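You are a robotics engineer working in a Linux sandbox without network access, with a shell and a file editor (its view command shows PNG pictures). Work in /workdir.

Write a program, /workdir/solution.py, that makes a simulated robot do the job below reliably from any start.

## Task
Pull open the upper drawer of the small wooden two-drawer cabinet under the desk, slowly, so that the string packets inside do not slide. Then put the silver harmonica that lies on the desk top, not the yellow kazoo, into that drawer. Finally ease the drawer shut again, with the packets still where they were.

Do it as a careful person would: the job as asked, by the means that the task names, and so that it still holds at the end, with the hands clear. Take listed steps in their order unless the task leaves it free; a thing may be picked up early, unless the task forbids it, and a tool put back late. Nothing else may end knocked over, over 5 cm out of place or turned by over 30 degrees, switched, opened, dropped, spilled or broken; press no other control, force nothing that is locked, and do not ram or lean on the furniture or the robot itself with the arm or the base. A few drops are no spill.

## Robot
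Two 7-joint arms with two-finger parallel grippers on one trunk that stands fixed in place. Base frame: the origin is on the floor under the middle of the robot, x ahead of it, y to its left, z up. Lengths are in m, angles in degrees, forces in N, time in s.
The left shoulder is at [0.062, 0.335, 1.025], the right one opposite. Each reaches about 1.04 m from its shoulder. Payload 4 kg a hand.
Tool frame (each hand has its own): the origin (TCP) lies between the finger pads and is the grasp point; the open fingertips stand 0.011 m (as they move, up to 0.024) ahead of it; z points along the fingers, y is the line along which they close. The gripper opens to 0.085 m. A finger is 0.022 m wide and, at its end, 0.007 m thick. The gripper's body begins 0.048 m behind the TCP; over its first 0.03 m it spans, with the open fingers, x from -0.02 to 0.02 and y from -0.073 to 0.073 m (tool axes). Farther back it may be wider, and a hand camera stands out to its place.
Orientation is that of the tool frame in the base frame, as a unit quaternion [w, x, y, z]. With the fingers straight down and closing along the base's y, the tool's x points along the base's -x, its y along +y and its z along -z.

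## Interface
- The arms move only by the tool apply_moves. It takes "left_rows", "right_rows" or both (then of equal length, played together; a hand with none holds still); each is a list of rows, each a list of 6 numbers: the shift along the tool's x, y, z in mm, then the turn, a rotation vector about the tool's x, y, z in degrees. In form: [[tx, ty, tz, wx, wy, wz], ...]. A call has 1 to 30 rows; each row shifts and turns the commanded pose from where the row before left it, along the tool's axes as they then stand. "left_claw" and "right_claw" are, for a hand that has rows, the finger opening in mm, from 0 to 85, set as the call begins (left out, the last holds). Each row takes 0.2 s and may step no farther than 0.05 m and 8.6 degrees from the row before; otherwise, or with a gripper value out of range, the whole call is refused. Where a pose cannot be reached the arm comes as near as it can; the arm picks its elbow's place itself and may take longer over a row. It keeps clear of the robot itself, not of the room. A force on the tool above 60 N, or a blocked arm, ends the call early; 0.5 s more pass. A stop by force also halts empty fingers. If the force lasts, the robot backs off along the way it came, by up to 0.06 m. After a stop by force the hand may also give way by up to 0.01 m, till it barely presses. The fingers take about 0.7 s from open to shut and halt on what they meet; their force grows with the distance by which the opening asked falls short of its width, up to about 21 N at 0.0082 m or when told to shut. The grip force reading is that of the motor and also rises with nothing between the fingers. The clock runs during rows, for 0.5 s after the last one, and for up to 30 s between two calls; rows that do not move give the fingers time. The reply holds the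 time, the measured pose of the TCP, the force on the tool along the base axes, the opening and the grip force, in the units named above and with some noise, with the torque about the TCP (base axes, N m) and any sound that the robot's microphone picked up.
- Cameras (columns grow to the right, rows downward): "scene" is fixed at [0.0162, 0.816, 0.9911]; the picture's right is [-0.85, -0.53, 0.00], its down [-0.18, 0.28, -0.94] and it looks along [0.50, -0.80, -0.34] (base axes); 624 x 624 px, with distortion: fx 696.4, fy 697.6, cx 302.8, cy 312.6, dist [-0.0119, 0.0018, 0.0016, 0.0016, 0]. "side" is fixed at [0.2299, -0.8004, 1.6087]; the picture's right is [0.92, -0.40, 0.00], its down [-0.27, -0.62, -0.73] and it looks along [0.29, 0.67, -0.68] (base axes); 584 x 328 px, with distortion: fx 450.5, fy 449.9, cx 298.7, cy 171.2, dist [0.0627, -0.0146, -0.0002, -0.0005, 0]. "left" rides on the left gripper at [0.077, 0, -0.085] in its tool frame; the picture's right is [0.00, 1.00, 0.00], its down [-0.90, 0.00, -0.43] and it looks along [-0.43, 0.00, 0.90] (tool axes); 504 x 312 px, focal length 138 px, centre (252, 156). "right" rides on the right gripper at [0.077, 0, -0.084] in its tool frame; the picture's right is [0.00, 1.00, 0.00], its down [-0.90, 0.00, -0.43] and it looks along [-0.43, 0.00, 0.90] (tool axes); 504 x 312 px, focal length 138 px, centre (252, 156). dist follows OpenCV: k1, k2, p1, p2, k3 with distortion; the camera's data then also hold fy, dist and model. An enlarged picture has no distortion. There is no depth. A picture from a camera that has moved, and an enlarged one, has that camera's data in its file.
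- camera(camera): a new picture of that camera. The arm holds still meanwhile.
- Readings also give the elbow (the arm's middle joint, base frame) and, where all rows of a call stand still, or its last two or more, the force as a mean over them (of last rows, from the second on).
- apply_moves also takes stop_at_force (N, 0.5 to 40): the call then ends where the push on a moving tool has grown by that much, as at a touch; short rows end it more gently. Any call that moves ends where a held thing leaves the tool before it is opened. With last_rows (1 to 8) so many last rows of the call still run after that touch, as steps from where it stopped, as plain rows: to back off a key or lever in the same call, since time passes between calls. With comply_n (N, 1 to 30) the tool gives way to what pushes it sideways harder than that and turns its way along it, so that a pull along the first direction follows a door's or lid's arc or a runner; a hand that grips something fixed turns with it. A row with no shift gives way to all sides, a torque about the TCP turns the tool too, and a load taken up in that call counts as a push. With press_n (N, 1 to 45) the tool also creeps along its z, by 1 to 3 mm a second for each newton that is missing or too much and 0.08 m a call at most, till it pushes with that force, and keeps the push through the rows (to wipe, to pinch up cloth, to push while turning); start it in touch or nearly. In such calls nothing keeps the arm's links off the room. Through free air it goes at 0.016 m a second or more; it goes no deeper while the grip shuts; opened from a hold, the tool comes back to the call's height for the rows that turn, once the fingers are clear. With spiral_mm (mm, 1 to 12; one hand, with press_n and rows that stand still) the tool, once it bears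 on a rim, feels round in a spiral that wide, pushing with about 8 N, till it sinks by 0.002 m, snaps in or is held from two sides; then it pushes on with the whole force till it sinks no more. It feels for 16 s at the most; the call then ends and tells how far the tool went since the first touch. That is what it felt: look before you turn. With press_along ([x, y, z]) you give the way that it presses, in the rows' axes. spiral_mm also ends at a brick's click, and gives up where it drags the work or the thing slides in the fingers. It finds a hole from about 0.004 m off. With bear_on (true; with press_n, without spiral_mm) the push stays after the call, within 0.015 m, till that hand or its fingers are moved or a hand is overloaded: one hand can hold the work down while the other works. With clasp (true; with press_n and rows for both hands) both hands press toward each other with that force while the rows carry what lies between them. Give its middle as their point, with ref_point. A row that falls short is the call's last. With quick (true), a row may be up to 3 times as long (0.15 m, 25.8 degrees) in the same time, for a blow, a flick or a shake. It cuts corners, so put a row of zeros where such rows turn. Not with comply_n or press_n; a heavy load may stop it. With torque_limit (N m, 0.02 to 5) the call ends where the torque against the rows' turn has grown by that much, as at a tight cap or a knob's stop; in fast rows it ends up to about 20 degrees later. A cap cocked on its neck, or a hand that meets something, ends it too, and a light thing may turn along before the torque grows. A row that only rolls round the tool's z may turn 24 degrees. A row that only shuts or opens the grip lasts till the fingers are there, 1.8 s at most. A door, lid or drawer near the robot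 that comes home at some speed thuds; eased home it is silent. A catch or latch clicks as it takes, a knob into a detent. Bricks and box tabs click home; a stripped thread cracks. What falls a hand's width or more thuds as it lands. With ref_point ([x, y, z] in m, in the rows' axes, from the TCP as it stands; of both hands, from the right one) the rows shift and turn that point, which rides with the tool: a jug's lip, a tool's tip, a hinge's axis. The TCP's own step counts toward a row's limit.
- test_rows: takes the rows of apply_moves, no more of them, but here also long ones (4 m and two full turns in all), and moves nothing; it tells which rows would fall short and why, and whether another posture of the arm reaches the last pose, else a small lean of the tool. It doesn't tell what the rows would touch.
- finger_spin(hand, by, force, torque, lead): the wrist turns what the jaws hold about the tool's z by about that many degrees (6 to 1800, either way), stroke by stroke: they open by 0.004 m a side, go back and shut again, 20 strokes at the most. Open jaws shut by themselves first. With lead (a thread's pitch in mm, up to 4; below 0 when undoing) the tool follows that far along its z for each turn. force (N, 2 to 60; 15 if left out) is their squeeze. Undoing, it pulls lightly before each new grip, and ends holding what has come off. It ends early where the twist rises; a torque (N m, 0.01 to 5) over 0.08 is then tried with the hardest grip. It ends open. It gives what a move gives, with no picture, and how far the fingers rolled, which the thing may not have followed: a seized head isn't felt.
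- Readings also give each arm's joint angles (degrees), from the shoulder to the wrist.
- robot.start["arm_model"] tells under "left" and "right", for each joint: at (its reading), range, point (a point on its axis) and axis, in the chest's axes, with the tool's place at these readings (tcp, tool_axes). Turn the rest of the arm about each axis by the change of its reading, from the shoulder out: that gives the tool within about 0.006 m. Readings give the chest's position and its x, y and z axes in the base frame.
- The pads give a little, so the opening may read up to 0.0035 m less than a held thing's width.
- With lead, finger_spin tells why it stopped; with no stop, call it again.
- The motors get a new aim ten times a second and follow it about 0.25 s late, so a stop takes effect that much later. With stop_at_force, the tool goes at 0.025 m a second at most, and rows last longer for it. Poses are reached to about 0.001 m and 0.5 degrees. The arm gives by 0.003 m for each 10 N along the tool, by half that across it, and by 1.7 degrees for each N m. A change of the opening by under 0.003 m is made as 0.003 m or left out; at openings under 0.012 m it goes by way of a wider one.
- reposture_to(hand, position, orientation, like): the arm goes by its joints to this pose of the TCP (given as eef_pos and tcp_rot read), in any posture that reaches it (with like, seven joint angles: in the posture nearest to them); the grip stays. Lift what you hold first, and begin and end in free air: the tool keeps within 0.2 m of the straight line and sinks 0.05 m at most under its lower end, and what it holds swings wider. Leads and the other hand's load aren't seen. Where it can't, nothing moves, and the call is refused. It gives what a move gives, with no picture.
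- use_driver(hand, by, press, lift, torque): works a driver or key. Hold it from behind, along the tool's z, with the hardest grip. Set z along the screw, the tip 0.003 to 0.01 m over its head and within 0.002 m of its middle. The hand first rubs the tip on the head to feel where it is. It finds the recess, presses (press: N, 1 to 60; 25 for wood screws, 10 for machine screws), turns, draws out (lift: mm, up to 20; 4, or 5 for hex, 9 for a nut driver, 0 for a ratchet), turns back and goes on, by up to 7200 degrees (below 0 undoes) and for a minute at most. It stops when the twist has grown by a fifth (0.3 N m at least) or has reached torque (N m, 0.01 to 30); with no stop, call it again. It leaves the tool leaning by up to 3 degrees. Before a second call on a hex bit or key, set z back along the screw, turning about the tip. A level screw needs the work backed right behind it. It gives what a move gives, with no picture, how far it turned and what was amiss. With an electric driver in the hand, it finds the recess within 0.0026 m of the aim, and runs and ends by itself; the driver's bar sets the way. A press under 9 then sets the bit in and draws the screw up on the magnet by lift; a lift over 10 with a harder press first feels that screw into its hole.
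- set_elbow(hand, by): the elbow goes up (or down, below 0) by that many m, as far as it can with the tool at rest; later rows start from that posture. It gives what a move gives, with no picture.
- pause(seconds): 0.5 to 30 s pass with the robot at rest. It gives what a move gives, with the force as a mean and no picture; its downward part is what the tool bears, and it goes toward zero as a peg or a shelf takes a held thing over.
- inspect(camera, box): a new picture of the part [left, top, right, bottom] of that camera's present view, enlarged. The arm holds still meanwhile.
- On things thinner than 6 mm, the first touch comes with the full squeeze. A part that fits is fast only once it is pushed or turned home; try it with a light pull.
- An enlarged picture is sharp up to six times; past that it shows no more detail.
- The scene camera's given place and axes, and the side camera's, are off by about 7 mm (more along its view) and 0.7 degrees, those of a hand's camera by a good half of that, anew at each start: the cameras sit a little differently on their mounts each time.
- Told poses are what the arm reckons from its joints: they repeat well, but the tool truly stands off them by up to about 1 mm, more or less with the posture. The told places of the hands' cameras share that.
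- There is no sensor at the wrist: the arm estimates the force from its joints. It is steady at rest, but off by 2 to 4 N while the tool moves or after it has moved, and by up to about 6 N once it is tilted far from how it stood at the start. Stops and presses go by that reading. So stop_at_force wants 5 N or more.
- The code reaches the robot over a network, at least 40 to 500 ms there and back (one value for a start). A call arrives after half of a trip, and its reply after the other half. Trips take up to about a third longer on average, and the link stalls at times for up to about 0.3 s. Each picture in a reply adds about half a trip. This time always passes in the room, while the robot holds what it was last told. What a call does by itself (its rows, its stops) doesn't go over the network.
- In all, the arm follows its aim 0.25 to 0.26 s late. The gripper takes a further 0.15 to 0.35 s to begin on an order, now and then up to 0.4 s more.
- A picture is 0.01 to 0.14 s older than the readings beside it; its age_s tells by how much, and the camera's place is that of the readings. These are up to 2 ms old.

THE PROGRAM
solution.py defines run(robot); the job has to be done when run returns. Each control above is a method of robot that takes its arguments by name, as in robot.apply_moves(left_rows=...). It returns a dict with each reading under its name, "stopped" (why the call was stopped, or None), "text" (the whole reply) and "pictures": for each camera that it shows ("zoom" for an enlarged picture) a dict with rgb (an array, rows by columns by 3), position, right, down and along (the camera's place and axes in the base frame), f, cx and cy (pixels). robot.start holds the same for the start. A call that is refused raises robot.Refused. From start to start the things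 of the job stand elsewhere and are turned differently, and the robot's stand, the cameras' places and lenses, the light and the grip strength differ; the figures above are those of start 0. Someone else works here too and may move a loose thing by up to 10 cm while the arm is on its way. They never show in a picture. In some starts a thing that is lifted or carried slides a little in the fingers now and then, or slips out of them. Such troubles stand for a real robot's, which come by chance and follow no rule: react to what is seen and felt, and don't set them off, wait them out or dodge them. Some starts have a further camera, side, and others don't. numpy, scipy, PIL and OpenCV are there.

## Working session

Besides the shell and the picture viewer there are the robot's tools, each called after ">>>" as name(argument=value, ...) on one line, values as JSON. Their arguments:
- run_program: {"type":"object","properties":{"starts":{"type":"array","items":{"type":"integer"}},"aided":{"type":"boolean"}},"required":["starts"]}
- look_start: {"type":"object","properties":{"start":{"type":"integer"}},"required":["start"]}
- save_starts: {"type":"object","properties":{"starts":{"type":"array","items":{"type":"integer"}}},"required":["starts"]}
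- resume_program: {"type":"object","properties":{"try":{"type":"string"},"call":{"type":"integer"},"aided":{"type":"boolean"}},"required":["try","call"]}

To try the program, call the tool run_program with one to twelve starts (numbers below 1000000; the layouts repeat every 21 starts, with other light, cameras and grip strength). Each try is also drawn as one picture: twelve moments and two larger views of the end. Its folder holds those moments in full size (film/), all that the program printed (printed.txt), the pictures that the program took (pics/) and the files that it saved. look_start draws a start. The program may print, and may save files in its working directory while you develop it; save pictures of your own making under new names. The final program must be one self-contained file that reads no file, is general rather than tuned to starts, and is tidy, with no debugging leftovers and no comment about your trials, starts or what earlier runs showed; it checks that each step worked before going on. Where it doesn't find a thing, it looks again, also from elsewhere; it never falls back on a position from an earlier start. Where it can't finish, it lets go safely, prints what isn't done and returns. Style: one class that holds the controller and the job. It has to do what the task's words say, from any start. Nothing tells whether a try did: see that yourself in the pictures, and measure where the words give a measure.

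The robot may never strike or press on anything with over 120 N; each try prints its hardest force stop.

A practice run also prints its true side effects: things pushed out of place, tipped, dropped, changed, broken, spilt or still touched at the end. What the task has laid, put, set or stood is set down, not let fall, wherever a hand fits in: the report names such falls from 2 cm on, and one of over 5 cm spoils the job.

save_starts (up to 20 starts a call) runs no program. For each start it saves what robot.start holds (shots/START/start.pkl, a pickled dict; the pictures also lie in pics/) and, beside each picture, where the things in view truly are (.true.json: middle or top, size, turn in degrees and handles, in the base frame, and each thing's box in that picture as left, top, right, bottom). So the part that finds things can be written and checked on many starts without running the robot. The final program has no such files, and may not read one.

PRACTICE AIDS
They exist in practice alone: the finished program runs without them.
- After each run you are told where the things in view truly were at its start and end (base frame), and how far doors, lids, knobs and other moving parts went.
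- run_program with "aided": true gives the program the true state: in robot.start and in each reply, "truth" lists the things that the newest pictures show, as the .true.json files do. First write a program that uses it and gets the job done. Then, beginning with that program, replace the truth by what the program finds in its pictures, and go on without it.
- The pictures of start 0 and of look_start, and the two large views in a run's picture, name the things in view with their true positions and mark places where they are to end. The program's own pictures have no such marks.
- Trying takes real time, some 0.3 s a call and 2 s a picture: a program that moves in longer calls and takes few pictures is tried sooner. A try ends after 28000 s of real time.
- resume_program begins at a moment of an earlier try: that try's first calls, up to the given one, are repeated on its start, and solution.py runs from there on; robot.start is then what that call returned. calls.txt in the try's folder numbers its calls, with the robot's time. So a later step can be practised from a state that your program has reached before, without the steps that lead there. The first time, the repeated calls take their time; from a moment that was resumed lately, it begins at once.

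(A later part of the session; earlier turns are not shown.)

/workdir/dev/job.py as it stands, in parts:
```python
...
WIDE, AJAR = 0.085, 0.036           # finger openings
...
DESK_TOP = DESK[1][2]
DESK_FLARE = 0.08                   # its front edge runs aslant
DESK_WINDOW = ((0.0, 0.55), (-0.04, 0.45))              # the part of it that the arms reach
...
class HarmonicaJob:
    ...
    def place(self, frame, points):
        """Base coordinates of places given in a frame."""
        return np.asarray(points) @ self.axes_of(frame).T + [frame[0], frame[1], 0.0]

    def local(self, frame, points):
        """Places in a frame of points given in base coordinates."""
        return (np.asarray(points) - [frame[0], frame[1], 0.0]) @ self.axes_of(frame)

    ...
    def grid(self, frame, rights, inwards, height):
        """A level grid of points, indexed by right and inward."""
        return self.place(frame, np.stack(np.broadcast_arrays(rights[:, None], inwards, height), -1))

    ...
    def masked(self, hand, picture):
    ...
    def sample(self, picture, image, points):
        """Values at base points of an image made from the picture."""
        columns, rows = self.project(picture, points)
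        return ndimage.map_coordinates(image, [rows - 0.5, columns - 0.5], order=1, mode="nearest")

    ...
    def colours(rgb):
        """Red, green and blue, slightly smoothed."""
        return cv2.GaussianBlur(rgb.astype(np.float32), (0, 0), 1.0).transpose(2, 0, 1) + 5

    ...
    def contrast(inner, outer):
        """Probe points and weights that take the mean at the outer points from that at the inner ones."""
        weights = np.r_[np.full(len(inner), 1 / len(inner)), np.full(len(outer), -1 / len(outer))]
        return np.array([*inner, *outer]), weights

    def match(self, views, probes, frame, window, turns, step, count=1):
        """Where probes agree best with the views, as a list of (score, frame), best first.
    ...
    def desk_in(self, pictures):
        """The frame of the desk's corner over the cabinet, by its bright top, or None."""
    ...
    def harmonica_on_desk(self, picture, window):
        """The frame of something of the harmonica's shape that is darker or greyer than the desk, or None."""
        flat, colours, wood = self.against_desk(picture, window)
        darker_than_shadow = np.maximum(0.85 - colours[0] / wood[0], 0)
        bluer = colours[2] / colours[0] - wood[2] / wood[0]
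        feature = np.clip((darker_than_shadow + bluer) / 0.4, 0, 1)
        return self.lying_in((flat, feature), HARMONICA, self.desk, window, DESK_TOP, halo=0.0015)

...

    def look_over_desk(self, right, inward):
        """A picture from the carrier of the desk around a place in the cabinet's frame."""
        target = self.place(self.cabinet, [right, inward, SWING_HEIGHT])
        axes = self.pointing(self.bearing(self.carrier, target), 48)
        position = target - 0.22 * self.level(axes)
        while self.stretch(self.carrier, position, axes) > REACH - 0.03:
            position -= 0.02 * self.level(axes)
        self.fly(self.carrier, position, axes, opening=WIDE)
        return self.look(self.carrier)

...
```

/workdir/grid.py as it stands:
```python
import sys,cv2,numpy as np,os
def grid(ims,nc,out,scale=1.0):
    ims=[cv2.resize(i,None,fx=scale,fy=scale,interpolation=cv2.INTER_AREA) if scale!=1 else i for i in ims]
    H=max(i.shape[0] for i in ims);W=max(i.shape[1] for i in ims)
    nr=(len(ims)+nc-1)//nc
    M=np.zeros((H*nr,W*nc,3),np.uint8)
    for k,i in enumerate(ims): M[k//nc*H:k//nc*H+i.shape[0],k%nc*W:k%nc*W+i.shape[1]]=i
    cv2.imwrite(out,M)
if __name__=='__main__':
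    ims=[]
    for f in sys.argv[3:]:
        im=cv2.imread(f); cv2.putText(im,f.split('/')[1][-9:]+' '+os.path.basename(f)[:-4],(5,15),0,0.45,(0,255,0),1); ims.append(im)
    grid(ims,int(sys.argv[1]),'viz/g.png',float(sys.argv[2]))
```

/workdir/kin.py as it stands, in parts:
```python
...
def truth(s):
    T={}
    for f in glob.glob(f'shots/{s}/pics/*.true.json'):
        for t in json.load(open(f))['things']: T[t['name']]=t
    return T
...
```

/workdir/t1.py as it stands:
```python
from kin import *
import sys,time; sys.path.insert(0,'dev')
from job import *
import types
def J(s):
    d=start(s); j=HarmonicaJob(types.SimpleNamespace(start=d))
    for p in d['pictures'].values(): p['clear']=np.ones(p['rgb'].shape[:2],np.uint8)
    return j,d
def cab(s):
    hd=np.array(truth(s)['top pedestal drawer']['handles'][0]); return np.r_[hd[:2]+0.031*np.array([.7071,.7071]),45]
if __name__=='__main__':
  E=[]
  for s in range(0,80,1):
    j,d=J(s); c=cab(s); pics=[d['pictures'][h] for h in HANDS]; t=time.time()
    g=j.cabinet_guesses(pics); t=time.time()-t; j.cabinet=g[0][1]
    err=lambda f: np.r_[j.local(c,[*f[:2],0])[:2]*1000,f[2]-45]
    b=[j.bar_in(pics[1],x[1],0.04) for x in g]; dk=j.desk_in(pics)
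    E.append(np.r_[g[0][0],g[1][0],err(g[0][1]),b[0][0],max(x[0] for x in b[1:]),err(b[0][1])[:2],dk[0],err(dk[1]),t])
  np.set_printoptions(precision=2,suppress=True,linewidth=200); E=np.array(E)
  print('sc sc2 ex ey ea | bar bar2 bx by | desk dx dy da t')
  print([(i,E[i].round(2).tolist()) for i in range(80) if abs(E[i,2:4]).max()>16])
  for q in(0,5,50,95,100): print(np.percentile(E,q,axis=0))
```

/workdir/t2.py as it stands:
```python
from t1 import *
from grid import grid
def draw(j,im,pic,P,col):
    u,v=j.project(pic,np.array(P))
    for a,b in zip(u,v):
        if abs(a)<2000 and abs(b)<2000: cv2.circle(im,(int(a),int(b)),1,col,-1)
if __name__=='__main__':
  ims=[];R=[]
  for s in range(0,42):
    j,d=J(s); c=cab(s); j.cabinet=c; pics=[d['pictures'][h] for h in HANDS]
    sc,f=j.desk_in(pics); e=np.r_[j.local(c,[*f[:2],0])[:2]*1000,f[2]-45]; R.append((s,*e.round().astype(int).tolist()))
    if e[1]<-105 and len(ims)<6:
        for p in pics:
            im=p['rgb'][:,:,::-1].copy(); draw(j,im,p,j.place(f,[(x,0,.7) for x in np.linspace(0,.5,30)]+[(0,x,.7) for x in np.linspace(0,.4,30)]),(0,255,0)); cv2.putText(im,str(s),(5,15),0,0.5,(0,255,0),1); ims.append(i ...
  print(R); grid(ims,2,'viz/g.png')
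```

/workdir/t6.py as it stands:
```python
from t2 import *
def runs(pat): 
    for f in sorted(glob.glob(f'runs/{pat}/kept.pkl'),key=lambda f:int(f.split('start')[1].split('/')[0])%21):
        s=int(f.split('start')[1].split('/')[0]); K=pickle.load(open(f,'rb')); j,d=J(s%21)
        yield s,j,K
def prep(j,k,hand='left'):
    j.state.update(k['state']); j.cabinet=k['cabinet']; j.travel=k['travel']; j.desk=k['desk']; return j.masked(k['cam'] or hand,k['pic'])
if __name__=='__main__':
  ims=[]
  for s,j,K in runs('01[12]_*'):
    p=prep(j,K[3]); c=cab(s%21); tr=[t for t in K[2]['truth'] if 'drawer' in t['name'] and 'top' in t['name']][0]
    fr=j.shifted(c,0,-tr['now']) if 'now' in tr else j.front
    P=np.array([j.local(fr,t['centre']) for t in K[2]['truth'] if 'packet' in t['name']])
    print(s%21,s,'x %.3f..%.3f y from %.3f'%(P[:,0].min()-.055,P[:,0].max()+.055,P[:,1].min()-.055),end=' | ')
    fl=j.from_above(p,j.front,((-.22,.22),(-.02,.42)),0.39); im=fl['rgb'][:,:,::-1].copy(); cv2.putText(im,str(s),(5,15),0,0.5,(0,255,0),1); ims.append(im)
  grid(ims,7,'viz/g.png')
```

>>> run_program(starts=[100,101,102,103,104,105,106,107,108,109,110,111])

```text
start 100: the program ran to its end; ended at 151 s after 54 calls; force stops 0; side effects: none; picture: runs/030_start100/film.png
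truly, at the start (base frame, m): top pedestal drawer middle [0.893, 0.357, 0.411], slid to 0.0 (shut 0.0, open 0.38); harmonica middle [0.868, 0.142, 0.709], turned -73.0 degrees
truly, at the end (base frame, m): top pedestal drawer middle [0.893, 0.357, 0.411], slid to -0.0 (shut 0.0, open 0.38); harmonica middle [0.825, 0.481, 0.387], turned 76.0 degrees; string packet middle [0.821, 0.325, 0.393], turned -45.0 degrees; string packet middle [0.913, 0.233, 0.393], turned -43.0 degrees; string packet middle [0.913, 0.416, 0.393], turned -47.0 degrees; string packet middle [1.005, 0.325, 0.393], turned -47.0 degrees; drawer lock thumb turn middle [0.89, 0.1, 0.495], turned to -0.0 degrees (shut 0.0, open 90.0); string packet middle [0.821, 0.325, 0.387], turned -48.0 degrees; string packet middle [0.913, 0.233, 0.387], turned -44.0 degrees; string packet middle [0.913, 0.233, 0.381], turned -49.0 degrees
truly, parts that move: top pedestal drawer slides from 0 (shut) to 380 (open) mm: 0 at the start, 0 to 362.2 on the way, -0 at the end; drawer lock thumb turn turns from 0 (shut) to 90 (open) degrees: -0 at the start, -0 to -0 on the way, -0 at the end; bottom pedestal drawer slides from 0 (shut) to 380 (open) mm: 0 at the start, 0 to 0 on the way, 0 at the end
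The harmonica lies in the drawer and the drawer is shut.

start 101: the program ran to its end; ended at 159 s after 54 calls; force stops 0; side effects: none; picture: runs/030_start101/film.png
truly, at the start (base frame, m): top pedestal drawer middle [0.857, 0.322, 0.411], slid to 0.0 (shut 0.0, open 0.38); harmonica middle [0.805, 0.115, 0.709], turned -108.0 degrees
truly, at the end (base frame, m): top pedestal drawer middle [0.857, 0.322, 0.411], slid to 0.0 (shut 0.0, open 0.38); harmonica middle [0.83, 0.294, 0.387], turned 135.0 degrees; string packet middle [0.859, 0.435, 0.393], turned -45.0 degrees; string packet middle [0.951, 0.343, 0.393], turned -43.0 degrees; string packet middle [0.951, 0.527, 0.393], turned -47.0 degrees; string packet middle [1.043, 0.435, 0.393], turned -47.0 degrees; drawer lock thumb turn middle [0.854, 0.065, 0.495], turned to -0.0 degrees (shut 0.0, open 90.0)
truly, parts that move: top pedestal drawer slides from 0 (shut) to 380 (open) mm: 0 at the start, 0 to 359.8 on the way, 0 at the end; drawer lock thumb turn turns from 0 (shut) to 90 (open) degrees: -0 at the start, -0 to -0 on the way, -0 at the end; bottom pedestal drawer slides from 0 (shut) to 380 (open) mm: 0 at the start, 0 to 0 on the way, 0 at the end
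The harmonica lies in the drawer and the drawer is shut.

start 102: the program ran to its end; ended at 83 s after 30 calls; force stops 0; side effects: none; picture: runs/030_start102/film.png
truly, at the start (base frame, m): top pedestal drawer middle [0.786, 0.322, 0.411], slid to 0.0 (shut 0.0, open 0.38); harmonica middle [0.835, 0.28, 0.709], turned -131.0 degrees
truly, at the end (base frame, m): top pedestal drawer middle [0.537, 0.072, 0.411], slid to 0.3529 (shut 0.0, open 0.38); harmonica middle [0.835, 0.28, 0.709], turned -131.0 degrees; pedestal top top [0.563, 0.098, 0.378], turned -45.0 degrees; string packet middle [0.488, 0.135, 0.393], turned -45.0 degrees; string packet middle [0.58, 0.043, 0.393], turned -43.0 degrees; string packet middle [0.58, 0.227, 0.393], turned -47.0 degrees; string packet middle [0.672, 0.135, 0.393], turned -47.0 degrees; drawer lock thumb turn middle [0.534, -0.184, 0.495], turned to -0.0 degrees (shut 0.0, open 90.0); string packet middle [0.58, 0.043, 0.387], turned -44.0 degrees; string packet middle [0.58, 0.043, 0.381], turned -49.0 degrees; string packet middle [0.488, 0.135, 0.387], turned -48.0 degrees; string packet middle [0.488, 0.135, 0.381], turned -45.0 degrees; string packet middle [0.672, 0.135, 0.387], turned -45.0 degrees; string packet middle [0.672, 0.135, 0.381], turned -45.0 degrees; string packet middle [0.58, 0.227, 0.387], turned -44.0 degrees; string packet middle [0.58, 0.227, 0.381], turned -42.0 degrees
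truly, parts that move: top pedestal drawer slides from 0 (shut) to 380 (open) mm: 0 at the start, 0 to 352.9 on the way, 352.9 at the end; drawer lock thumb turn turns from 0 (shut) to 90 (open) degrees: -0 at the start, -0 to -0 on the way, -0 at the end; bottom pedestal drawer slides from 0 (shut) to 380 (open) mm: 0 at the start, 0 to 0 on the way, 0 at the end
Not done: put the harmonica in it, shut the drawer (the harmonica was not found).

start 103: the program ran to its end; ended at 147 s after 54 calls; force stops 0; side effects: none; picture: runs/030_start103/film.png
truly, at the start (base frame, m): top pedestal drawer middle [0.857, 0.251, 0.411], slid to 0.0 (shut 0.0, open 0.38); harmonica middle [0.842, 0.087, 0.709], turned 178.0 degrees
truly, at the end (base frame, m): top pedestal drawer middle [0.857, 0.251, 0.411], slid to -0.0 (shut 0.0, open 0.38); harmonica middle [0.831, 0.218, 0.387], turned 135.0 degrees; string packet middle [0.853, 0.358, 0.393], turned -45.0 degrees; string packet middle [0.945, 0.266, 0.393], turned -43.0 degrees; string packet middle [0.945, 0.45, 0.393], turned -47.0 degrees; string packet middle [1.036, 0.358, 0.393], turned -47.0 degrees; drawer lock thumb turn middle [0.854, -0.005, 0.495], turned to -0.0 degrees (shut 0.0, open 90.0); metronome weight middle [0.521, 0.776, 0.918], slid to 0.0399 (shut 0.0, open 0.08); metronome arm middle [0.523, 0.778, 0.892], turned to 0.0 degrees (shut -25.0, open 25.0)
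truly, parts that move: top pedestal drawer slides from 0 (shut) to 380 (open) mm: 0 at the start, 0 to 360.7 on the way, -0 at the end; metronome weight slides from 0 (shut) to 80 (open) mm: 39.9 at the start, 39.9 to 39.9 on the way, 39.9 at the end; metronome arm turns from -25 (shut) to 25 (open) degrees: 0 at the start, 0 to 0 on the way, 0 at the end; drawer lock thumb turn turns from 0 (shut) to 90 (open) degrees: -0 at the start, -0 to -0 on the way, -0 at the end; bottom pedestal drawer slides from 0 (shut) to 380 (open) mm: 0 at the start, 0 to 0 on the way, 0 at the end
The harmonica lies in the drawer and the drawer is shut.

start 104: the program ran to its end; ended at 150 s after 54 calls; force stops 0; side effects: none; picture: runs/030_start104/film.png
truly, at the start (base frame, m): top pedestal drawer middle [0.857, 0.322, 0.411], slid to 0.0 (shut 0.0, open 0.38); harmonica middle [0.819, -0.001, 0.709], turned -19.0 degrees
truly, at the end (base frame, m): top pedestal drawer middle [0.857, 0.322, 0.411], slid to -0.0 (shut 0.0, open 0.38); harmonica middle [0.79, 0.248, 0.387], turned -76.0 degrees; string packet middle [0.809, 0.386, 0.393], turned -45.0 degrees; string packet middle [0.901, 0.294, 0.393], turned -43.0 degrees; string packet middle [0.901, 0.478, 0.393], turned -47.0 degrees; string packet middle [0.993, 0.386, 0.393], turned -47.0 degrees; drawer lock thumb turn middle [0.854, 0.065, 0.495], turned to -0.0 degrees (shut 0.0, open 90.0)
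truly, parts that move: top pedestal drawer slides from 0 (shut) to 380 (open) mm: 0 at the start, 0 to 360.3 on the way, -0 at the end; drawer lock thumb turn turns from 0 (shut) to 90 (open) degrees: -0 at the start, -0 to -0 on the way, -0 at the end; bottom pedestal drawer slides from 0 (shut) to 380 (open) mm: 0 at the start, 0 to 0 on the way, 0 at the end
The harmonica lies in the drawer and the drawer is shut.

start 105: the program ran to its end; ended at 188 s after 68 calls; force stops 0; side effects: none; picture: runs/030_start105/film.png
truly, at the start (base frame, m): top pedestal drawer middle [0.787, 0.321, 0.411], slid to 0.0 (shut 0.0, open 0.38); harmonica middle [0.934, 0.029, 0.709], turned -160.0 degrees; kazoo middle [0.951, -0.046, 0.711], turned -45.0 degrees
truly, at the end (base frame, m): top pedestal drawer middle [0.787, 0.321, 0.411], slid to 0.0 (shut 0.0, open 0.38); harmonica middle [0.757, 0.285, 0.387], turned 135.0 degrees; string packet middle [0.779, 0.426, 0.393], turned -45.0 degrees; string packet middle [0.871, 0.334, 0.393], turned -43.0 degrees; string packet middle [0.871, 0.518, 0.393], turned -47.0 degrees; string packet middle [0.963, 0.426, 0.393], turned -47.0 degrees; drawer lock thumb turn middle [0.784, 0.065, 0.495], turned to -0.0 degrees (shut 0.0, open 90.0)
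truly, parts that move: top pedestal drawer slides from 0 (shut) to 380 (open) mm: 0 at the start, 0 to 361.2 on the way, 0 at the end; drawer lock thumb turn turns from 0 (shut) to 90 (open) degrees: -0 at the start, -0 to -0 on the way, -0 at the end; bottom pedestal drawer slides from 0 (shut) to 380 (open) mm: 0 at the start, 0 to 0 on the way, 0 at the end
The harmonica lies in the drawer and the drawer is shut.

start 106: the program ran to its end; ended at 163 s after 54 calls; force stops 0; side effects: none; picture: runs/030_start106/film.png
truly, at the start (base frame, m): top pedestal drawer middle [0.893, 0.357, 0.411], slid to 0.0 (shut 0.0, open 0.38); harmonica middle [0.939, 0.17, 0.709], turned 153.0 degrees
truly, at the end (base frame, m): top pedestal drawer middle [0.893, 0.357, 0.411], slid to 0.0 (shut 0.0, open 0.38); harmonica middle [0.829, 0.462, 0.387], turned -103.0 degrees; string packet middle [0.836, 0.31, 0.393], turned -45.0 degrees; string packet middle [0.928, 0.218, 0.393], turned -43.0 degrees; string packet middle [0.928, 0.402, 0.393], turned -47.0 degrees; string packet middle [1.02, 0.31, 0.393], turned -47.0 degrees; drawer lock thumb turn middle [0.89, 0.1, 0.495], turned to -0.0 degrees (shut 0.0, open 90.0); string packet middle [0.836, 0.31, 0.387], turned -48.0 degrees; string packet middle [0.836, 0.31, 0.381], turned -45.0 degrees; string packet middle [0.928, 0.218, 0.387], turned -44.0 degrees; string packet middle [0.927, 0.218, 0.381], turned -48.0 degrees
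truly, parts that move: top pedestal drawer slides from 0 (shut) to 380 (open) mm: 0 at the start, 0 to 361.2 on the way, 0 at the end; drawer lock thumb turn turns from 0 (shut) to 90 (open) degrees: -0 at the start, -0 to -0 on the way, -0 at the end; bottom pedestal drawer slides from 0 (shut) to 380 (open) mm: 0 at the start, 0 to 0 on the way, 0 at the end
The harmonica lies in the drawer and the drawer is shut.

start 107: the program ran to its end; ended at 181 s after 65 calls; force stops 0; side effects: none; picture: runs/030_start107/film.png
truly, at the start (base frame, m): top pedestal drawer middle [0.857, 0.392, 0.411], slid to 0.0 (shut 0.0, open 0.38); harmonica middle [0.952, -0.051, 0.709], turned -33.0 degrees
truly, at the end (base frame, m): top pedestal drawer middle [0.857, 0.392, 0.411], slid to -0.0 (shut 0.0, open 0.38); harmonica middle [0.83, 0.354, 0.387], turned -45.0 degrees; string packet middle [0.849, 0.496, 0.393], turned -45.0 degrees; string packet middle [0.941, 0.404, 0.393], turned -43.0 degrees; string packet middle [0.941, 0.588, 0.393], turned -47.0 degrees; string packet middle [1.033, 0.496, 0.393], turned -47.0 degrees; drawer lock thumb turn middle [0.854, 0.136, 0.495], turned to -0.0 degrees (shut 0.0, open 90.0)
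truly, parts that move: top pedestal drawer slides from 0 (shut) to 380 (open) mm: 0 at the start, 0 to 361.8 on the way, -0 at the end; drawer lock thumb turn turns from 0 (shut) to 90 (open) degrees: -0 at the start, -0 to -0 on the way, -0 at the end; bottom pedestal drawer slides from 0 (shut) to 380 (open) mm: 0 at the start, 0 to 0 on the way, 0 at the end
The harmonica lies in the drawer and the drawer is shut.

start 108: the program ran to its end; ended at 167 s after 54 calls; force stops 0; side effects: none; picture: runs/030_start108/film.png
truly, at the start (base frame, m): top pedestal drawer middle [0.786, 0.322, 0.411], slid to 0.0 (shut 0.0, open 0.38); harmonica middle [0.758, 0.055, 0.709], turned 44.0 degrees
truly, at the end (base frame, m): top pedestal drawer middle [0.786, 0.322, 0.411], slid to -0.0 (shut 0.0, open 0.38); harmonica middle [0.727, 0.261, 0.387], turned -66.0 degrees; string packet middle [0.757, 0.404, 0.393], turned -45.0 degrees; string packet middle [0.849, 0.312, 0.393], turned -43.0 degrees; string packet middle [0.849, 0.496, 0.393], turned -47.0 degrees; string packet middle [0.941, 0.404, 0.393], turned -47.0 degrees; drawer lock thumb turn middle [0.784, 0.065, 0.495], turned to -0.0 degrees (shut 0.0, open 90.0)
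truly, parts that move: top pedestal drawer slides from 0 (shut) to 380 (open) mm: 0 at the start, 0 to 360.7 on the way, -0 at the end; drawer lock thumb turn turns from 0 (shut) to 90 (open) degrees: -0 at the start, -0 to -0 on the way, -0 at the end; bottom pedestal drawer slides from 0 (shut) to 380 (open) mm: 0 at the start, 0 to 0 on the way, 0 at the end
The harmonica lies in the drawer and the drawer is shut.

start 109: the program ran to its end; ended at 161 s after 54 calls; force stops 0; side effects: none; picture: runs/030_start109/film.png
truly, at the start (base frame, m): top pedestal drawer middle [0.892, 0.357, 0.411], slid to 0.0 (shut 0.0, open 0.38); harmonica middle [0.863, 0.07, 0.709], turned 178.0 degrees
truly, at the end (base frame, m): top pedestal drawer middle [0.892, 0.357, 0.411], slid to 0.0 (shut 0.0, open 0.38); harmonica middle [0.876, 0.317, 0.387], turned 135.0 degrees; string packet middle [0.891, 0.468, 0.393], turned -45.0 degrees; string packet middle [0.983, 0.376, 0.393], turned -43.0 degrees; string packet middle [0.983, 0.56, 0.393], turned -47.0 degrees; string packet middle [1.075, 0.468, 0.393], turned -47.0 degrees; drawer lock thumb turn middle [0.89, 0.101, 0.495], turned to -0.0 degrees (shut 0.0, open 90.0)
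truly, parts that move: top pedestal drawer slides from 0 (shut) to 380 (open) mm: 0 at the start, 0 to 360.3 on the way, 0 at the end; drawer lock thumb turn turns from 0 (shut) to 90 (open) degrees: -0 at the start, -0 to -0 on the way, -0 at the end; bottom pedestal drawer slides from 0 (shut) to 380 (open) mm: 0 at the start, 0 to 0 on the way, 0 at the end
The harmonica lies in the drawer and the drawer is shut.

start 110: the program ran to its end; ended at 79 s after 30 calls; force stops 0; side effects: none; picture: runs/030_start110/film.png
truly, at the start (base frame, m): top pedestal drawer middle [0.857, 0.392, 0.411], slid to 0.0 (shut 0.0, open 0.38); harmonica middle [0.863, 0.21, 0.709], turned 28.0 degrees
truly, at the end (base frame, m): top pedestal drawer middle [0.602, 0.137, 0.411], slid to 0.3606 (shut 0.0, open 0.38); harmonica middle [0.863, 0.21, 0.709], turned 28.0 degrees; pedestal top top [0.628, 0.163, 0.378], turned -45.0 degrees; string packet middle [0.54, 0.186, 0.393], turned -45.0 degrees; string packet middle [0.632, 0.095, 0.393], turned -43.0 degrees; string packet middle [0.632, 0.278, 0.393], turned -47.0 degrees; string packet middle [0.724, 0.187, 0.393], turned -47.0 degrees; drawer lock thumb turn middle [0.599, -0.119, 0.495], turned to -0.0 degrees (shut 0.0, open 90.0); string packet middle [0.632, 0.095, 0.387], turned -44.0 degrees; string packet middle [0.632, 0.095, 0.381], turned -49.0 degrees; string packet middle [0.54, 0.186, 0.387], turned -48.0 degrees; string packet middle [0.54, 0.186, 0.381], turned -45.0 degrees; string packet middle [0.724, 0.187, 0.387], turned -45.0 degrees; string packet middle [0.724, 0.187, 0.381], turned -45.0 degrees; string packet middle [0.632, 0.278, 0.387], turned -44.0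 degrees; string packet middle [0.632, 0.278, 0.381], turned -42.0 degrees
truly, parts that move: top pedestal drawer slides from 0 (shut) to 380 (open) mm: 0 at the start, 0 to 360.6 on the way, 360.6 at the end; drawer lock thumb turn turns from 0 (shut) to 90 (open) degrees: -0 at the start, -0 to -0 on the way, -0 at the end; bottom pedestal drawer slides from 0 (shut) to 380 (open) mm: 0 at the start, 0 to 0 on the way, 0 at the end
Not done: put the harmonica in it, shut the drawer (the harmonica was not found).

start 111: the program ran to its end; ended at 178 s after 65 calls; force stops 0; side effects: none; picture: runs/030_start111/film.png
truly, at the start (base frame, m): top pedestal drawer middle [0.822, 0.286, 0.411], slid to 0.0 (shut 0.0, open 0.38); harmonica middle [0.948, 0.007, 0.709], turned -98.0 degrees
truly, at the end (base frame, m): top pedestal drawer middle [0.822, 0.286, 0.411], slid to -0.0 (shut 0.0, open 0.38); harmonica middle [0.764, 0.411, 0.387], turned 75.0 degrees; string packet middle [0.758, 0.246, 0.393], turned -45.0 degrees; string packet middle [0.85, 0.154, 0.393], turned -43.0 degrees; string packet middle [0.85, 0.338, 0.393], turned -47.0 degrees; string packet middle [0.942, 0.246, 0.393], turned -47.0 degrees; drawer lock thumb turn middle [0.819, 0.03, 0.495], turned to -0.0 degrees (shut 0.0, open 90.0); string packet middle [0.758, 0.246, 0.387], turned -48.0 degrees; string packet middle [0.85, 0.154, 0.387], turned -44.0 degrees; string packet middle [0.85, 0.154, 0.381], turned -49.0 degrees
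truly, parts that move: top pedestal drawer slides from 0 (shut) to 380 (open) mm: 0 at the start, 0 to 361.1 on the way, -0 at the end; drawer lock thumb turn turns from 0 (shut) to 90 (open) degrees: -0 at the start, -0 to -0 on the way, -0 at the end; bottom pedestal drawer slides from 0 (shut) to 380 (open) mm: 0 at the start, 0 to 0 on the way, 0 at the end
The harmonica lies in the drawer and the drawer is shut.
```

```bash
cd /workdir; ls runs/030_start102/pics | head -40 | tr '\n' ' '; echo; cat runs/030_start102/pics/*left*.json | head -c 600; python3 grid.py 3 0.8 $(ls runs/030_start102/pics/*.png | tail -6) $(ls runs/030_start110/pics/*.png | tail -6)
```

```text
000_left.json 000_left.png 000_right.json 000_right.png 000_scene.json 000_scene.png 000_side.json 000_side.png 001_zoom.json 001_zoom.png 009_right.json 009_right.png 026_left.json 026_left.png 027_zoom.json 027_zoom.png 029_left.json 029_left.png 030_left.json 030_left.png 033_left.json 033_left.png 035_left.json 035_left.png 038_left.json 038_left.png 
{"position": [0.4193, 0.3615, 1.0558], "right": [-0.0006, 1.0, -0.0019], "down": [0.9022, 0.0014, 0.4314], "along": [0.4314, -0.0014, -0.9022], "f": 138.2, "cx": 252.0, "cy": 156.0, "age_s": 0.046}{"position": [0.4543, 0.1097, 0.8796], "right": [-0.7072, -0.707, -0.0011], "down": [-0.707, 0.7072, 0.0039], "along": [-0.002, 0.0035, -1.0], "f": 138.2, "cx": 252.0, "cy": 156.0, "age_s": 0.048}{"position": [0.612, 0.1411, 1.0135], "right": [-0.3384, -0.941, -0.0032], "down": [-0.902, 0.3254, -0.2836], "along": [0.2679, -0.0932, -0.959], "f": 138.2, "cx": 252.0, "cy": 156.0, "age_s": 0.025}{"positi
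```

View /workdir/viz/g.png

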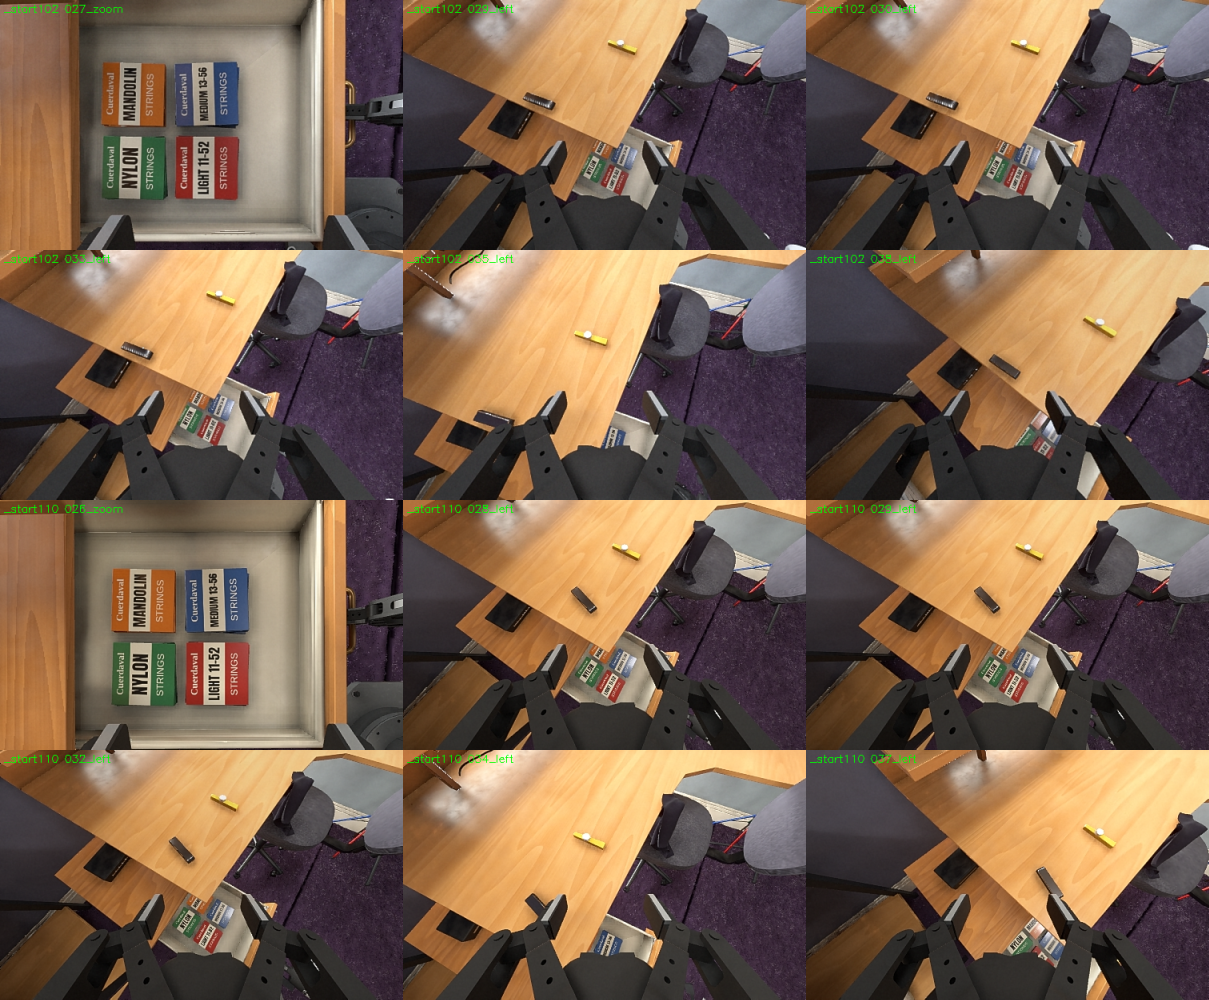

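```bash
cd /workdir; cat > ld.py <<'E'
from t2 import *
import json,glob,os
def load(j,f,opening=WIDE):
    d=json.load(open(f[:-4]+'.json')); p={k:(np.array(v) if isinstance(v,list) else v) for k,v in d.items()}
    p['rgb']=cv2.imread(f)[:,:,::-1].copy()
    x=-.902*p['down']-.431*p['along']; z=-.431*p['down']+.902*p['along']; A=np.c_[x,p['right'],z]; pos=p['position']-A@[.077,0,-.085]
    q=Rotation.from_matrix(A).as_quat(); j.state.update(left_eef_pos=pos,left_tcp_rot=np.roll(q,1),left_gripper_width=opening)
    return j.masked('left',p)
def spy(j):
    sc=[]; m=j.match; j.match=lambda *a,**kw:(lambda r:(sc.append(r),r)[1])(m(*a,**kw)); return sc
E
cat > t24.py <<'E'
from ld import *
for s,n0 in ((102,29),(110,28),(100,0),(101,0)):
    j,d=J(s%21); j.cabinet=c=cab(s%21); sc=spy(j); D=f'runs/030_start{s}/pics/'
    L=sorted(glob.glob(D+'*_left.png'))[2:]
    P=[load(j,D+'000_left.png'),load(j,D+'000_right.png'),load(j,L[0])]
    j.desk=j.desk_in(P); print(s,'desk',round(sc[-1][0][0],2),j.local(c,j.desk*[1,1,0]).round(3),[ (round(float(x[0][0]),2),j.local(c,x[0][1]*[1,1,0])[:2].round(3).tolist()) for x in [(j.desk_in([p]),sc[-1])[1] for p in P]])
    t=truth(s%21)['harmonica']
    for f in L[1:5]:
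        r=j.harmonica_on_desk(load(j,f),DESK_WINDOW); print('  ',[(round(float(a),2),np.rint(1000*(b[:2]-t['centre'][:2])).tolist()) for a,b in sc[-1]])
E
python3 t24.py
```

```text
102 desk 0.43 [ 0.097 -0.094  0.   ] [(0.53, [0.024, -0.088]), (0.43, [0.136, -0.092]), (0.58, [0.038, -0.089])]
   [(0.25, [231.0, -615.0]), (0.22, [179.0, -356.0]), (0.21, [98.0, -293.0])]
   [(0.25, [230.0, -615.0]), (0.22, [184.0, -351.0]), (0.21, [99.0, -295.0])]
   [(0.26, [234.0, -619.0]), (0.22, [124.0, -364.0]), (0.22, [166.0, -350.0])]
   [(0.22, [170.0, -367.0]), (0.2, [99.0, -295.0]), (0.18, [161.0, -296.0])]
110 desk 0.35 [ 0.154 -0.101  0.   ] [(0.31, [-0.027, 0.043]), (0.48, [0.141, -0.098]), (0.63, [0.032, -0.091])]
   [(0.26, [248.0, -451.0]), (0.26, [248.0, -451.0]), (0.2, [130.0, -148.0])]
   [(0.26, [248.0, -451.0]), (0.26, [248.0, -451.0]), (0.19, [120.0, -164.0])]
   [(0.27, [254.0, -457.0]), (0.27, [254.0, -457.0]), (0.22, [162.0, -219.0])]
   [(0.24, [223.0, -429.0]), (0.2, [249.0, -438.0]), (0.19, [247.0, -527.0])]
100 desk 0.48 [ 0.033 -0.089  0.   ] [(0.55, [0.041, -0.087]), (0.4, [0.032, -0.088]), (0.59, [0.028, -0.09])]
   [(0.65, [-7.0, -0.0]), (0.26, [32.0, -5.0]), (0.24, [16.0, 17.0])]
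   [(0.81, [-2.0, 4.0]), (0.34, [-46.0, 22.0]), (0.29, [-29.0, -32.0])]
   [(0.85, [-4.0, 6.0]), (0.31, [-28.0, -41.0]), (0.3, [-44.0, 19.0])]
   [(0.73, [-2.0, 1.0]), (0.3, [-29.0, -38.0]), (0.27, [22.0, 46.0])]
101 desk 0.36 [ 0.033 -0.093  0.   ] [(0.32, [-0.035, 0.033]), (0.34, [0.033, -0.099]), (0.63, [0.034, -0.091])]
   [(0.68, [-5.0, -1.0]), (0.67, [-5.0, -0.0]), (0.24, [24.0, -32.0])]
   [(0.77, [2.0, -0.0]), (0.32, [-43.0, -17.0]), (0.3, [25.0, -45.0])]
   [(0.84, [0.0, -3.0]), (0.3, [46.0, 16.0]), (0.27, [27.0, -43.0])]
   [(0.74, [1.0, 1.0]), (0.28, [47.0, 19.0]), (0.27, [27.0, -44.0])]
```

```bash
cd /workdir; cat > t25.py <<'E'
from ld import *
from t6 import runs,prep
S=[]
for pat in ('013_*','017_*','022_*','023_*','026_*'):
    for s,j,K in runs(pat):
        k=[k for k in K if 'look_over_desk' in k['by']][0]; S.append((s,j,prep(j,k),cab(s%21)))
for D in sorted(glob.glob('runs/03*_start*/pics/')):
    s=int(D.split('start')[1].split('/')[0]); j,d=J(s%21); j.cabinet=cab(s%21); S.append((s,j,load(j,sorted(glob.glob(D+'*_left.png'))[2]),j.cabinet))
def desk(j,picture,fill):
    def edges(*insets):
        return [point for inset in insets for along in np.linspace(0.03, 0.3, 20)
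                for point in ((along, inset - DESK_FLARE * along, DESK_TOP), (inset, along, DESK_TOP))]
    over=j.grid(j.cabinet, np.linspace(0, 0.4, 20), np.linspace(-0.1, 0.3, 20), DESK_TOP)
    light=j.colours(picture["rgb"]).sum(axis=0)
    if fill: light=light[tuple(ndimage.distance_transform_edt(picture['clear']==0,return_distances=False,return_indices=True))]
    level=np.percentile(j.sample(picture,light,over),85)
    pr=j.contrast(edges(0.005, 0.015, 0.025), edges(-0.005, -0.015, -0.025))
    return j.match([(picture,np.minimum(light/level,1)**2)],lambda _:pr,j.cabinet,((-0.12, 0.15), (-0.2, 0.05)), [0], 0.005,count=4)
for fill in (0,1):
    R=[]
    for s,j,p,c in S:
        r=desk(j,p,fill); b=r[0][1]; R.append((r[0][0],max([x for x,f in r if np.hypot(*(f-b)[:2])>.03],default=0),*(1000*j.local(c,b*[1,1,0])[:2])))
    R=np.array(R); print(len(R),'min',R.min(0).round(2),'med',np.median(R,0).round(2),'max',R.max(0).round(2),'margin',(R[:,0]-R[:,1]).min().round(2),[S[i][0] for i in np.argsort(R[:,0])[:4]])
E
python3 t25.py; grep -h "desk_in" runs/01[37]*/log.txt runs/02[23]*/log.txt | sed -E 's/.*pic [0-9]+ //' | tr '\n' ' '
```

```text
47 min [  0.55   0.35  27.9  -94.47] med [  0.62   0.48  33.07 -89.82] max [  0.66   0.54  39.53 -81.48] margin 0.04 [20, 104, 18, 39]
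47 min [  0.55   0.35  27.9  -94.47] med [  0.62   0.48  33.07 -89.82] max [  0.66   0.54  39.53 -81.48] margin 0.04 [20, 104, 18, 39]
[0.55] [ 34. -90.]  [0.29] [ 33. -94.]  [0.49] [ 34. -90.]  [0.58] [ 45. -86.]  [0.58] [ 29. -90.]  [0.55] [ 30. -91.]  [0.37] [ 37. -87.]  [0.51] [ 38. -82.]  [0.38] [ 35. -98.]  [0.49] [ 22. -86.]  [0.47] [ 31. -88.]  [0.59] [ 42. -91.]  [0.39] [ 34. -92.]  [0.38] [ 33. -89.]  [0.52] [ 34. -88.]  [0.54] [ 34. -92.]  [0.52] [ 35. -90.]  [0.41] [ 42. -91.]  [0.51] [ 37. -89.]  [0.41] [ 29. -88.]  [0.45] [ 42. -93.]  [0.39] [ 33. -93.]  [0.38] [ 32. -89.]  [0.52] [ 36. -89.]  [0.54] [ 33. -93.]  [0.48] [ 37. -92.]  [0.39] [ 31. -90.]  [0.55] [ 40. -91.]  [0.52] [ 38. -92.]  [0.41] [ 39. -90.]  [0.51] [ 38. -89.]  [0.41] [ 27. -89.]  
```

```bash
cd /workdir; cat >> t25.py <<'E'
ims=[]
for i in np.argsort(R[:,0]-R[:,1])[:6]:
    s,j,p,c=S[i]; r=desk(j,p,1); print(s,[(round(float(x),2),np.rint(1000*j.local(c,f*[1,1,0])[:2]).tolist()) for x,f in r])
    if len(ims)<2:
        im=p['rgb'][:,:,::-1].copy()
        for (x,f),col in zip(r,((0,255,0),(0,0,255))): draw(j,im,p,j.place(f,[(x,-.08*x,.7) for x in np.linspace(0,.3,20)]+[(0,x,.7) for x in np.linspace(0,.3,20)]),col)
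        ims.append(im)
for s in (104,102): ims.append(cv2.imread(sorted(glob.glob(f'runs/030_start{s}/pics/*_left.png'))[1]))
grid(ims,2,'viz/g.png')
E
python3 t25.py | tail -6
```

```text
20 [(0.55, [31.0, -92.0]), (0.51, [252.0, -111.0]), (0.35, [29.0, -19.0]), (0.25, [31.0, -165.0])]
104 [(0.56, [33.0, -90.0]), (0.5, [262.0, -108.0]), (0.38, [30.0, -14.0]), (0.34, [111.0, -95.0])]
18 [(0.56, [35.0, -85.0]), (0.49, [87.0, -89.0]), (0.24, [37.0, -171.0]), (0.21, [33.0, 40.0])]
39 [(0.58, [34.0, -87.0]), (0.5, [83.0, -90.0]), (0.23, [32.0, -8.0]), (0.23, [31.0, 37.0])]
13 [(0.58, [29.0, -86.0]), (0.5, [97.0, -92.0]), (0.32, [26.0, 48.0]), (0.29, [27.0, -10.0])]
39 [(0.58, [34.0, -87.0]), (0.5, [83.0, -91.0]), (0.23, [32.0, -10.0]), (0.23, [31.0, 37.0])]
```

View /workdir/viz/g.png

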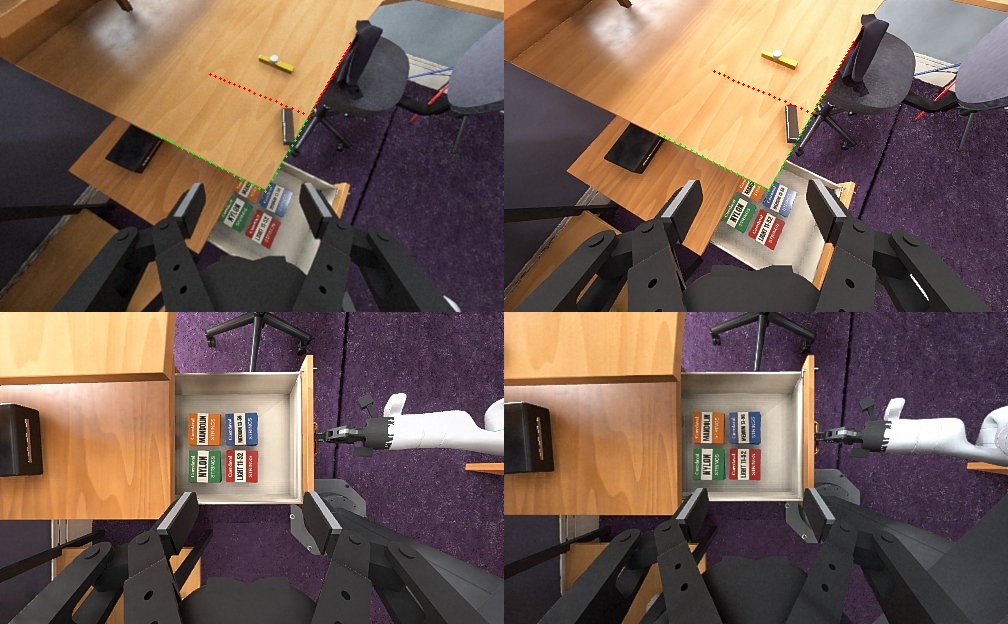

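```bash
cd /workdir; cat > t26.py <<'E'
exec(open('t25.py').read().split('def desk')[0])
n=len(S)
for s in (102,110):
    j,d=J(s%21); j.cabinet=cab(s%21)
    for f in sorted(glob.glob(f'runs/030_start{s}/pics/*_left.png'))[-2:]: S.append((s,j,load(j,f),j.cabinet))
def desk(j,picture,fr,le):
    def edges(*insets):
        return [point for inset in insets for right,inward in zip(np.linspace(*fr, 20),np.linspace(*le,20))
                for point in ((right, inset - DESK_FLARE * right, DESK_TOP), (inset, inward, DESK_TOP))]
    over=j.grid(j.cabinet, np.linspace(0, 0.4, 20), np.linspace(-0.1, 0.3, 20), DESK_TOP)
    light=j.colours(picture["rgb"]).sum(axis=0)
    light=light[tuple(ndimage.distance_transform_edt(picture['clear']==0,return_distances=False,return_indices=True))]
    level=np.percentile(j.sample(picture,light,over),85)
    pr=j.contrast(edges(0.005, 0.015, 0.025), edges(-0.005, -0.015, -0.025))
    return j.match([(picture,np.minimum(light/level,1)**2)],lambda _:pr,j.cabinet,((-0.12, 0.15), (-0.2, 0.05)), [0], 0.005,count=4)
for fr,le in (((.15,.35),(.03,.3)),((.15,.35),(.08,.3)),((.12,.3),(.08,.3))):
    R=[]
    for s,j,p,c in S:
        r=desk(j,p,fr,le); b=r[0][1]; R.append((r[0][0],max([x for x,f in r if np.hypot(*(f-b)[:2])>.03],default=0),*(1000*j.local(c,b*[1,1,0])[:2])))
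    X=np.array(R[n:]);R=np.array(R[:n]); print(len(R),'min',R.min(0).round(2),'med',np.median(R,0).round(2),'max',R.max(0).round(2),'margin',(R[:,0]-R[:,1]).min().round(2),X.round(2).tolist())
E
python3 t26.py
```

```text
47 min [  0.62   0.32  28.08 -95.01] med [  0.68   0.46  33.13 -90.14] max [  0.72   0.56  39.57 -82.05] margin 0.1 [[0.53, 0.47, 77.34, -91.56], [0.6, 0.53, 37.44, -87.15], [0.54, 0.54, 34.64, -89.32], [0.65, 0.55, 32.85, -87.11]]
47 min [  0.62   0.33  27.57 -95.23] med [  0.69   0.46  32.58 -90.17] max [  0.73   0.57  39.01 -81.82] margin 0.1 [[0.52, 0.46, 62.4, -90.66], [0.61, 0.55, 36.2, -86.55], [0.56, 0.56, 155.08, -99.53], [0.68, 0.57, 31.1, -87.69]]
47 min [  0.58   0.41  26.9  -94.65] med [  0.67   0.46  32.5  -90.03] max [  0.72   0.57  39.64 -82.31] margin 0.1 [[0.51, 0.45, 80.63, -91.25], [0.61, 0.54, 35.87, -86.47], [0.55, 0.53, 155.42, -99.38], [0.67, 0.57, 31.5, -87.77]]
```

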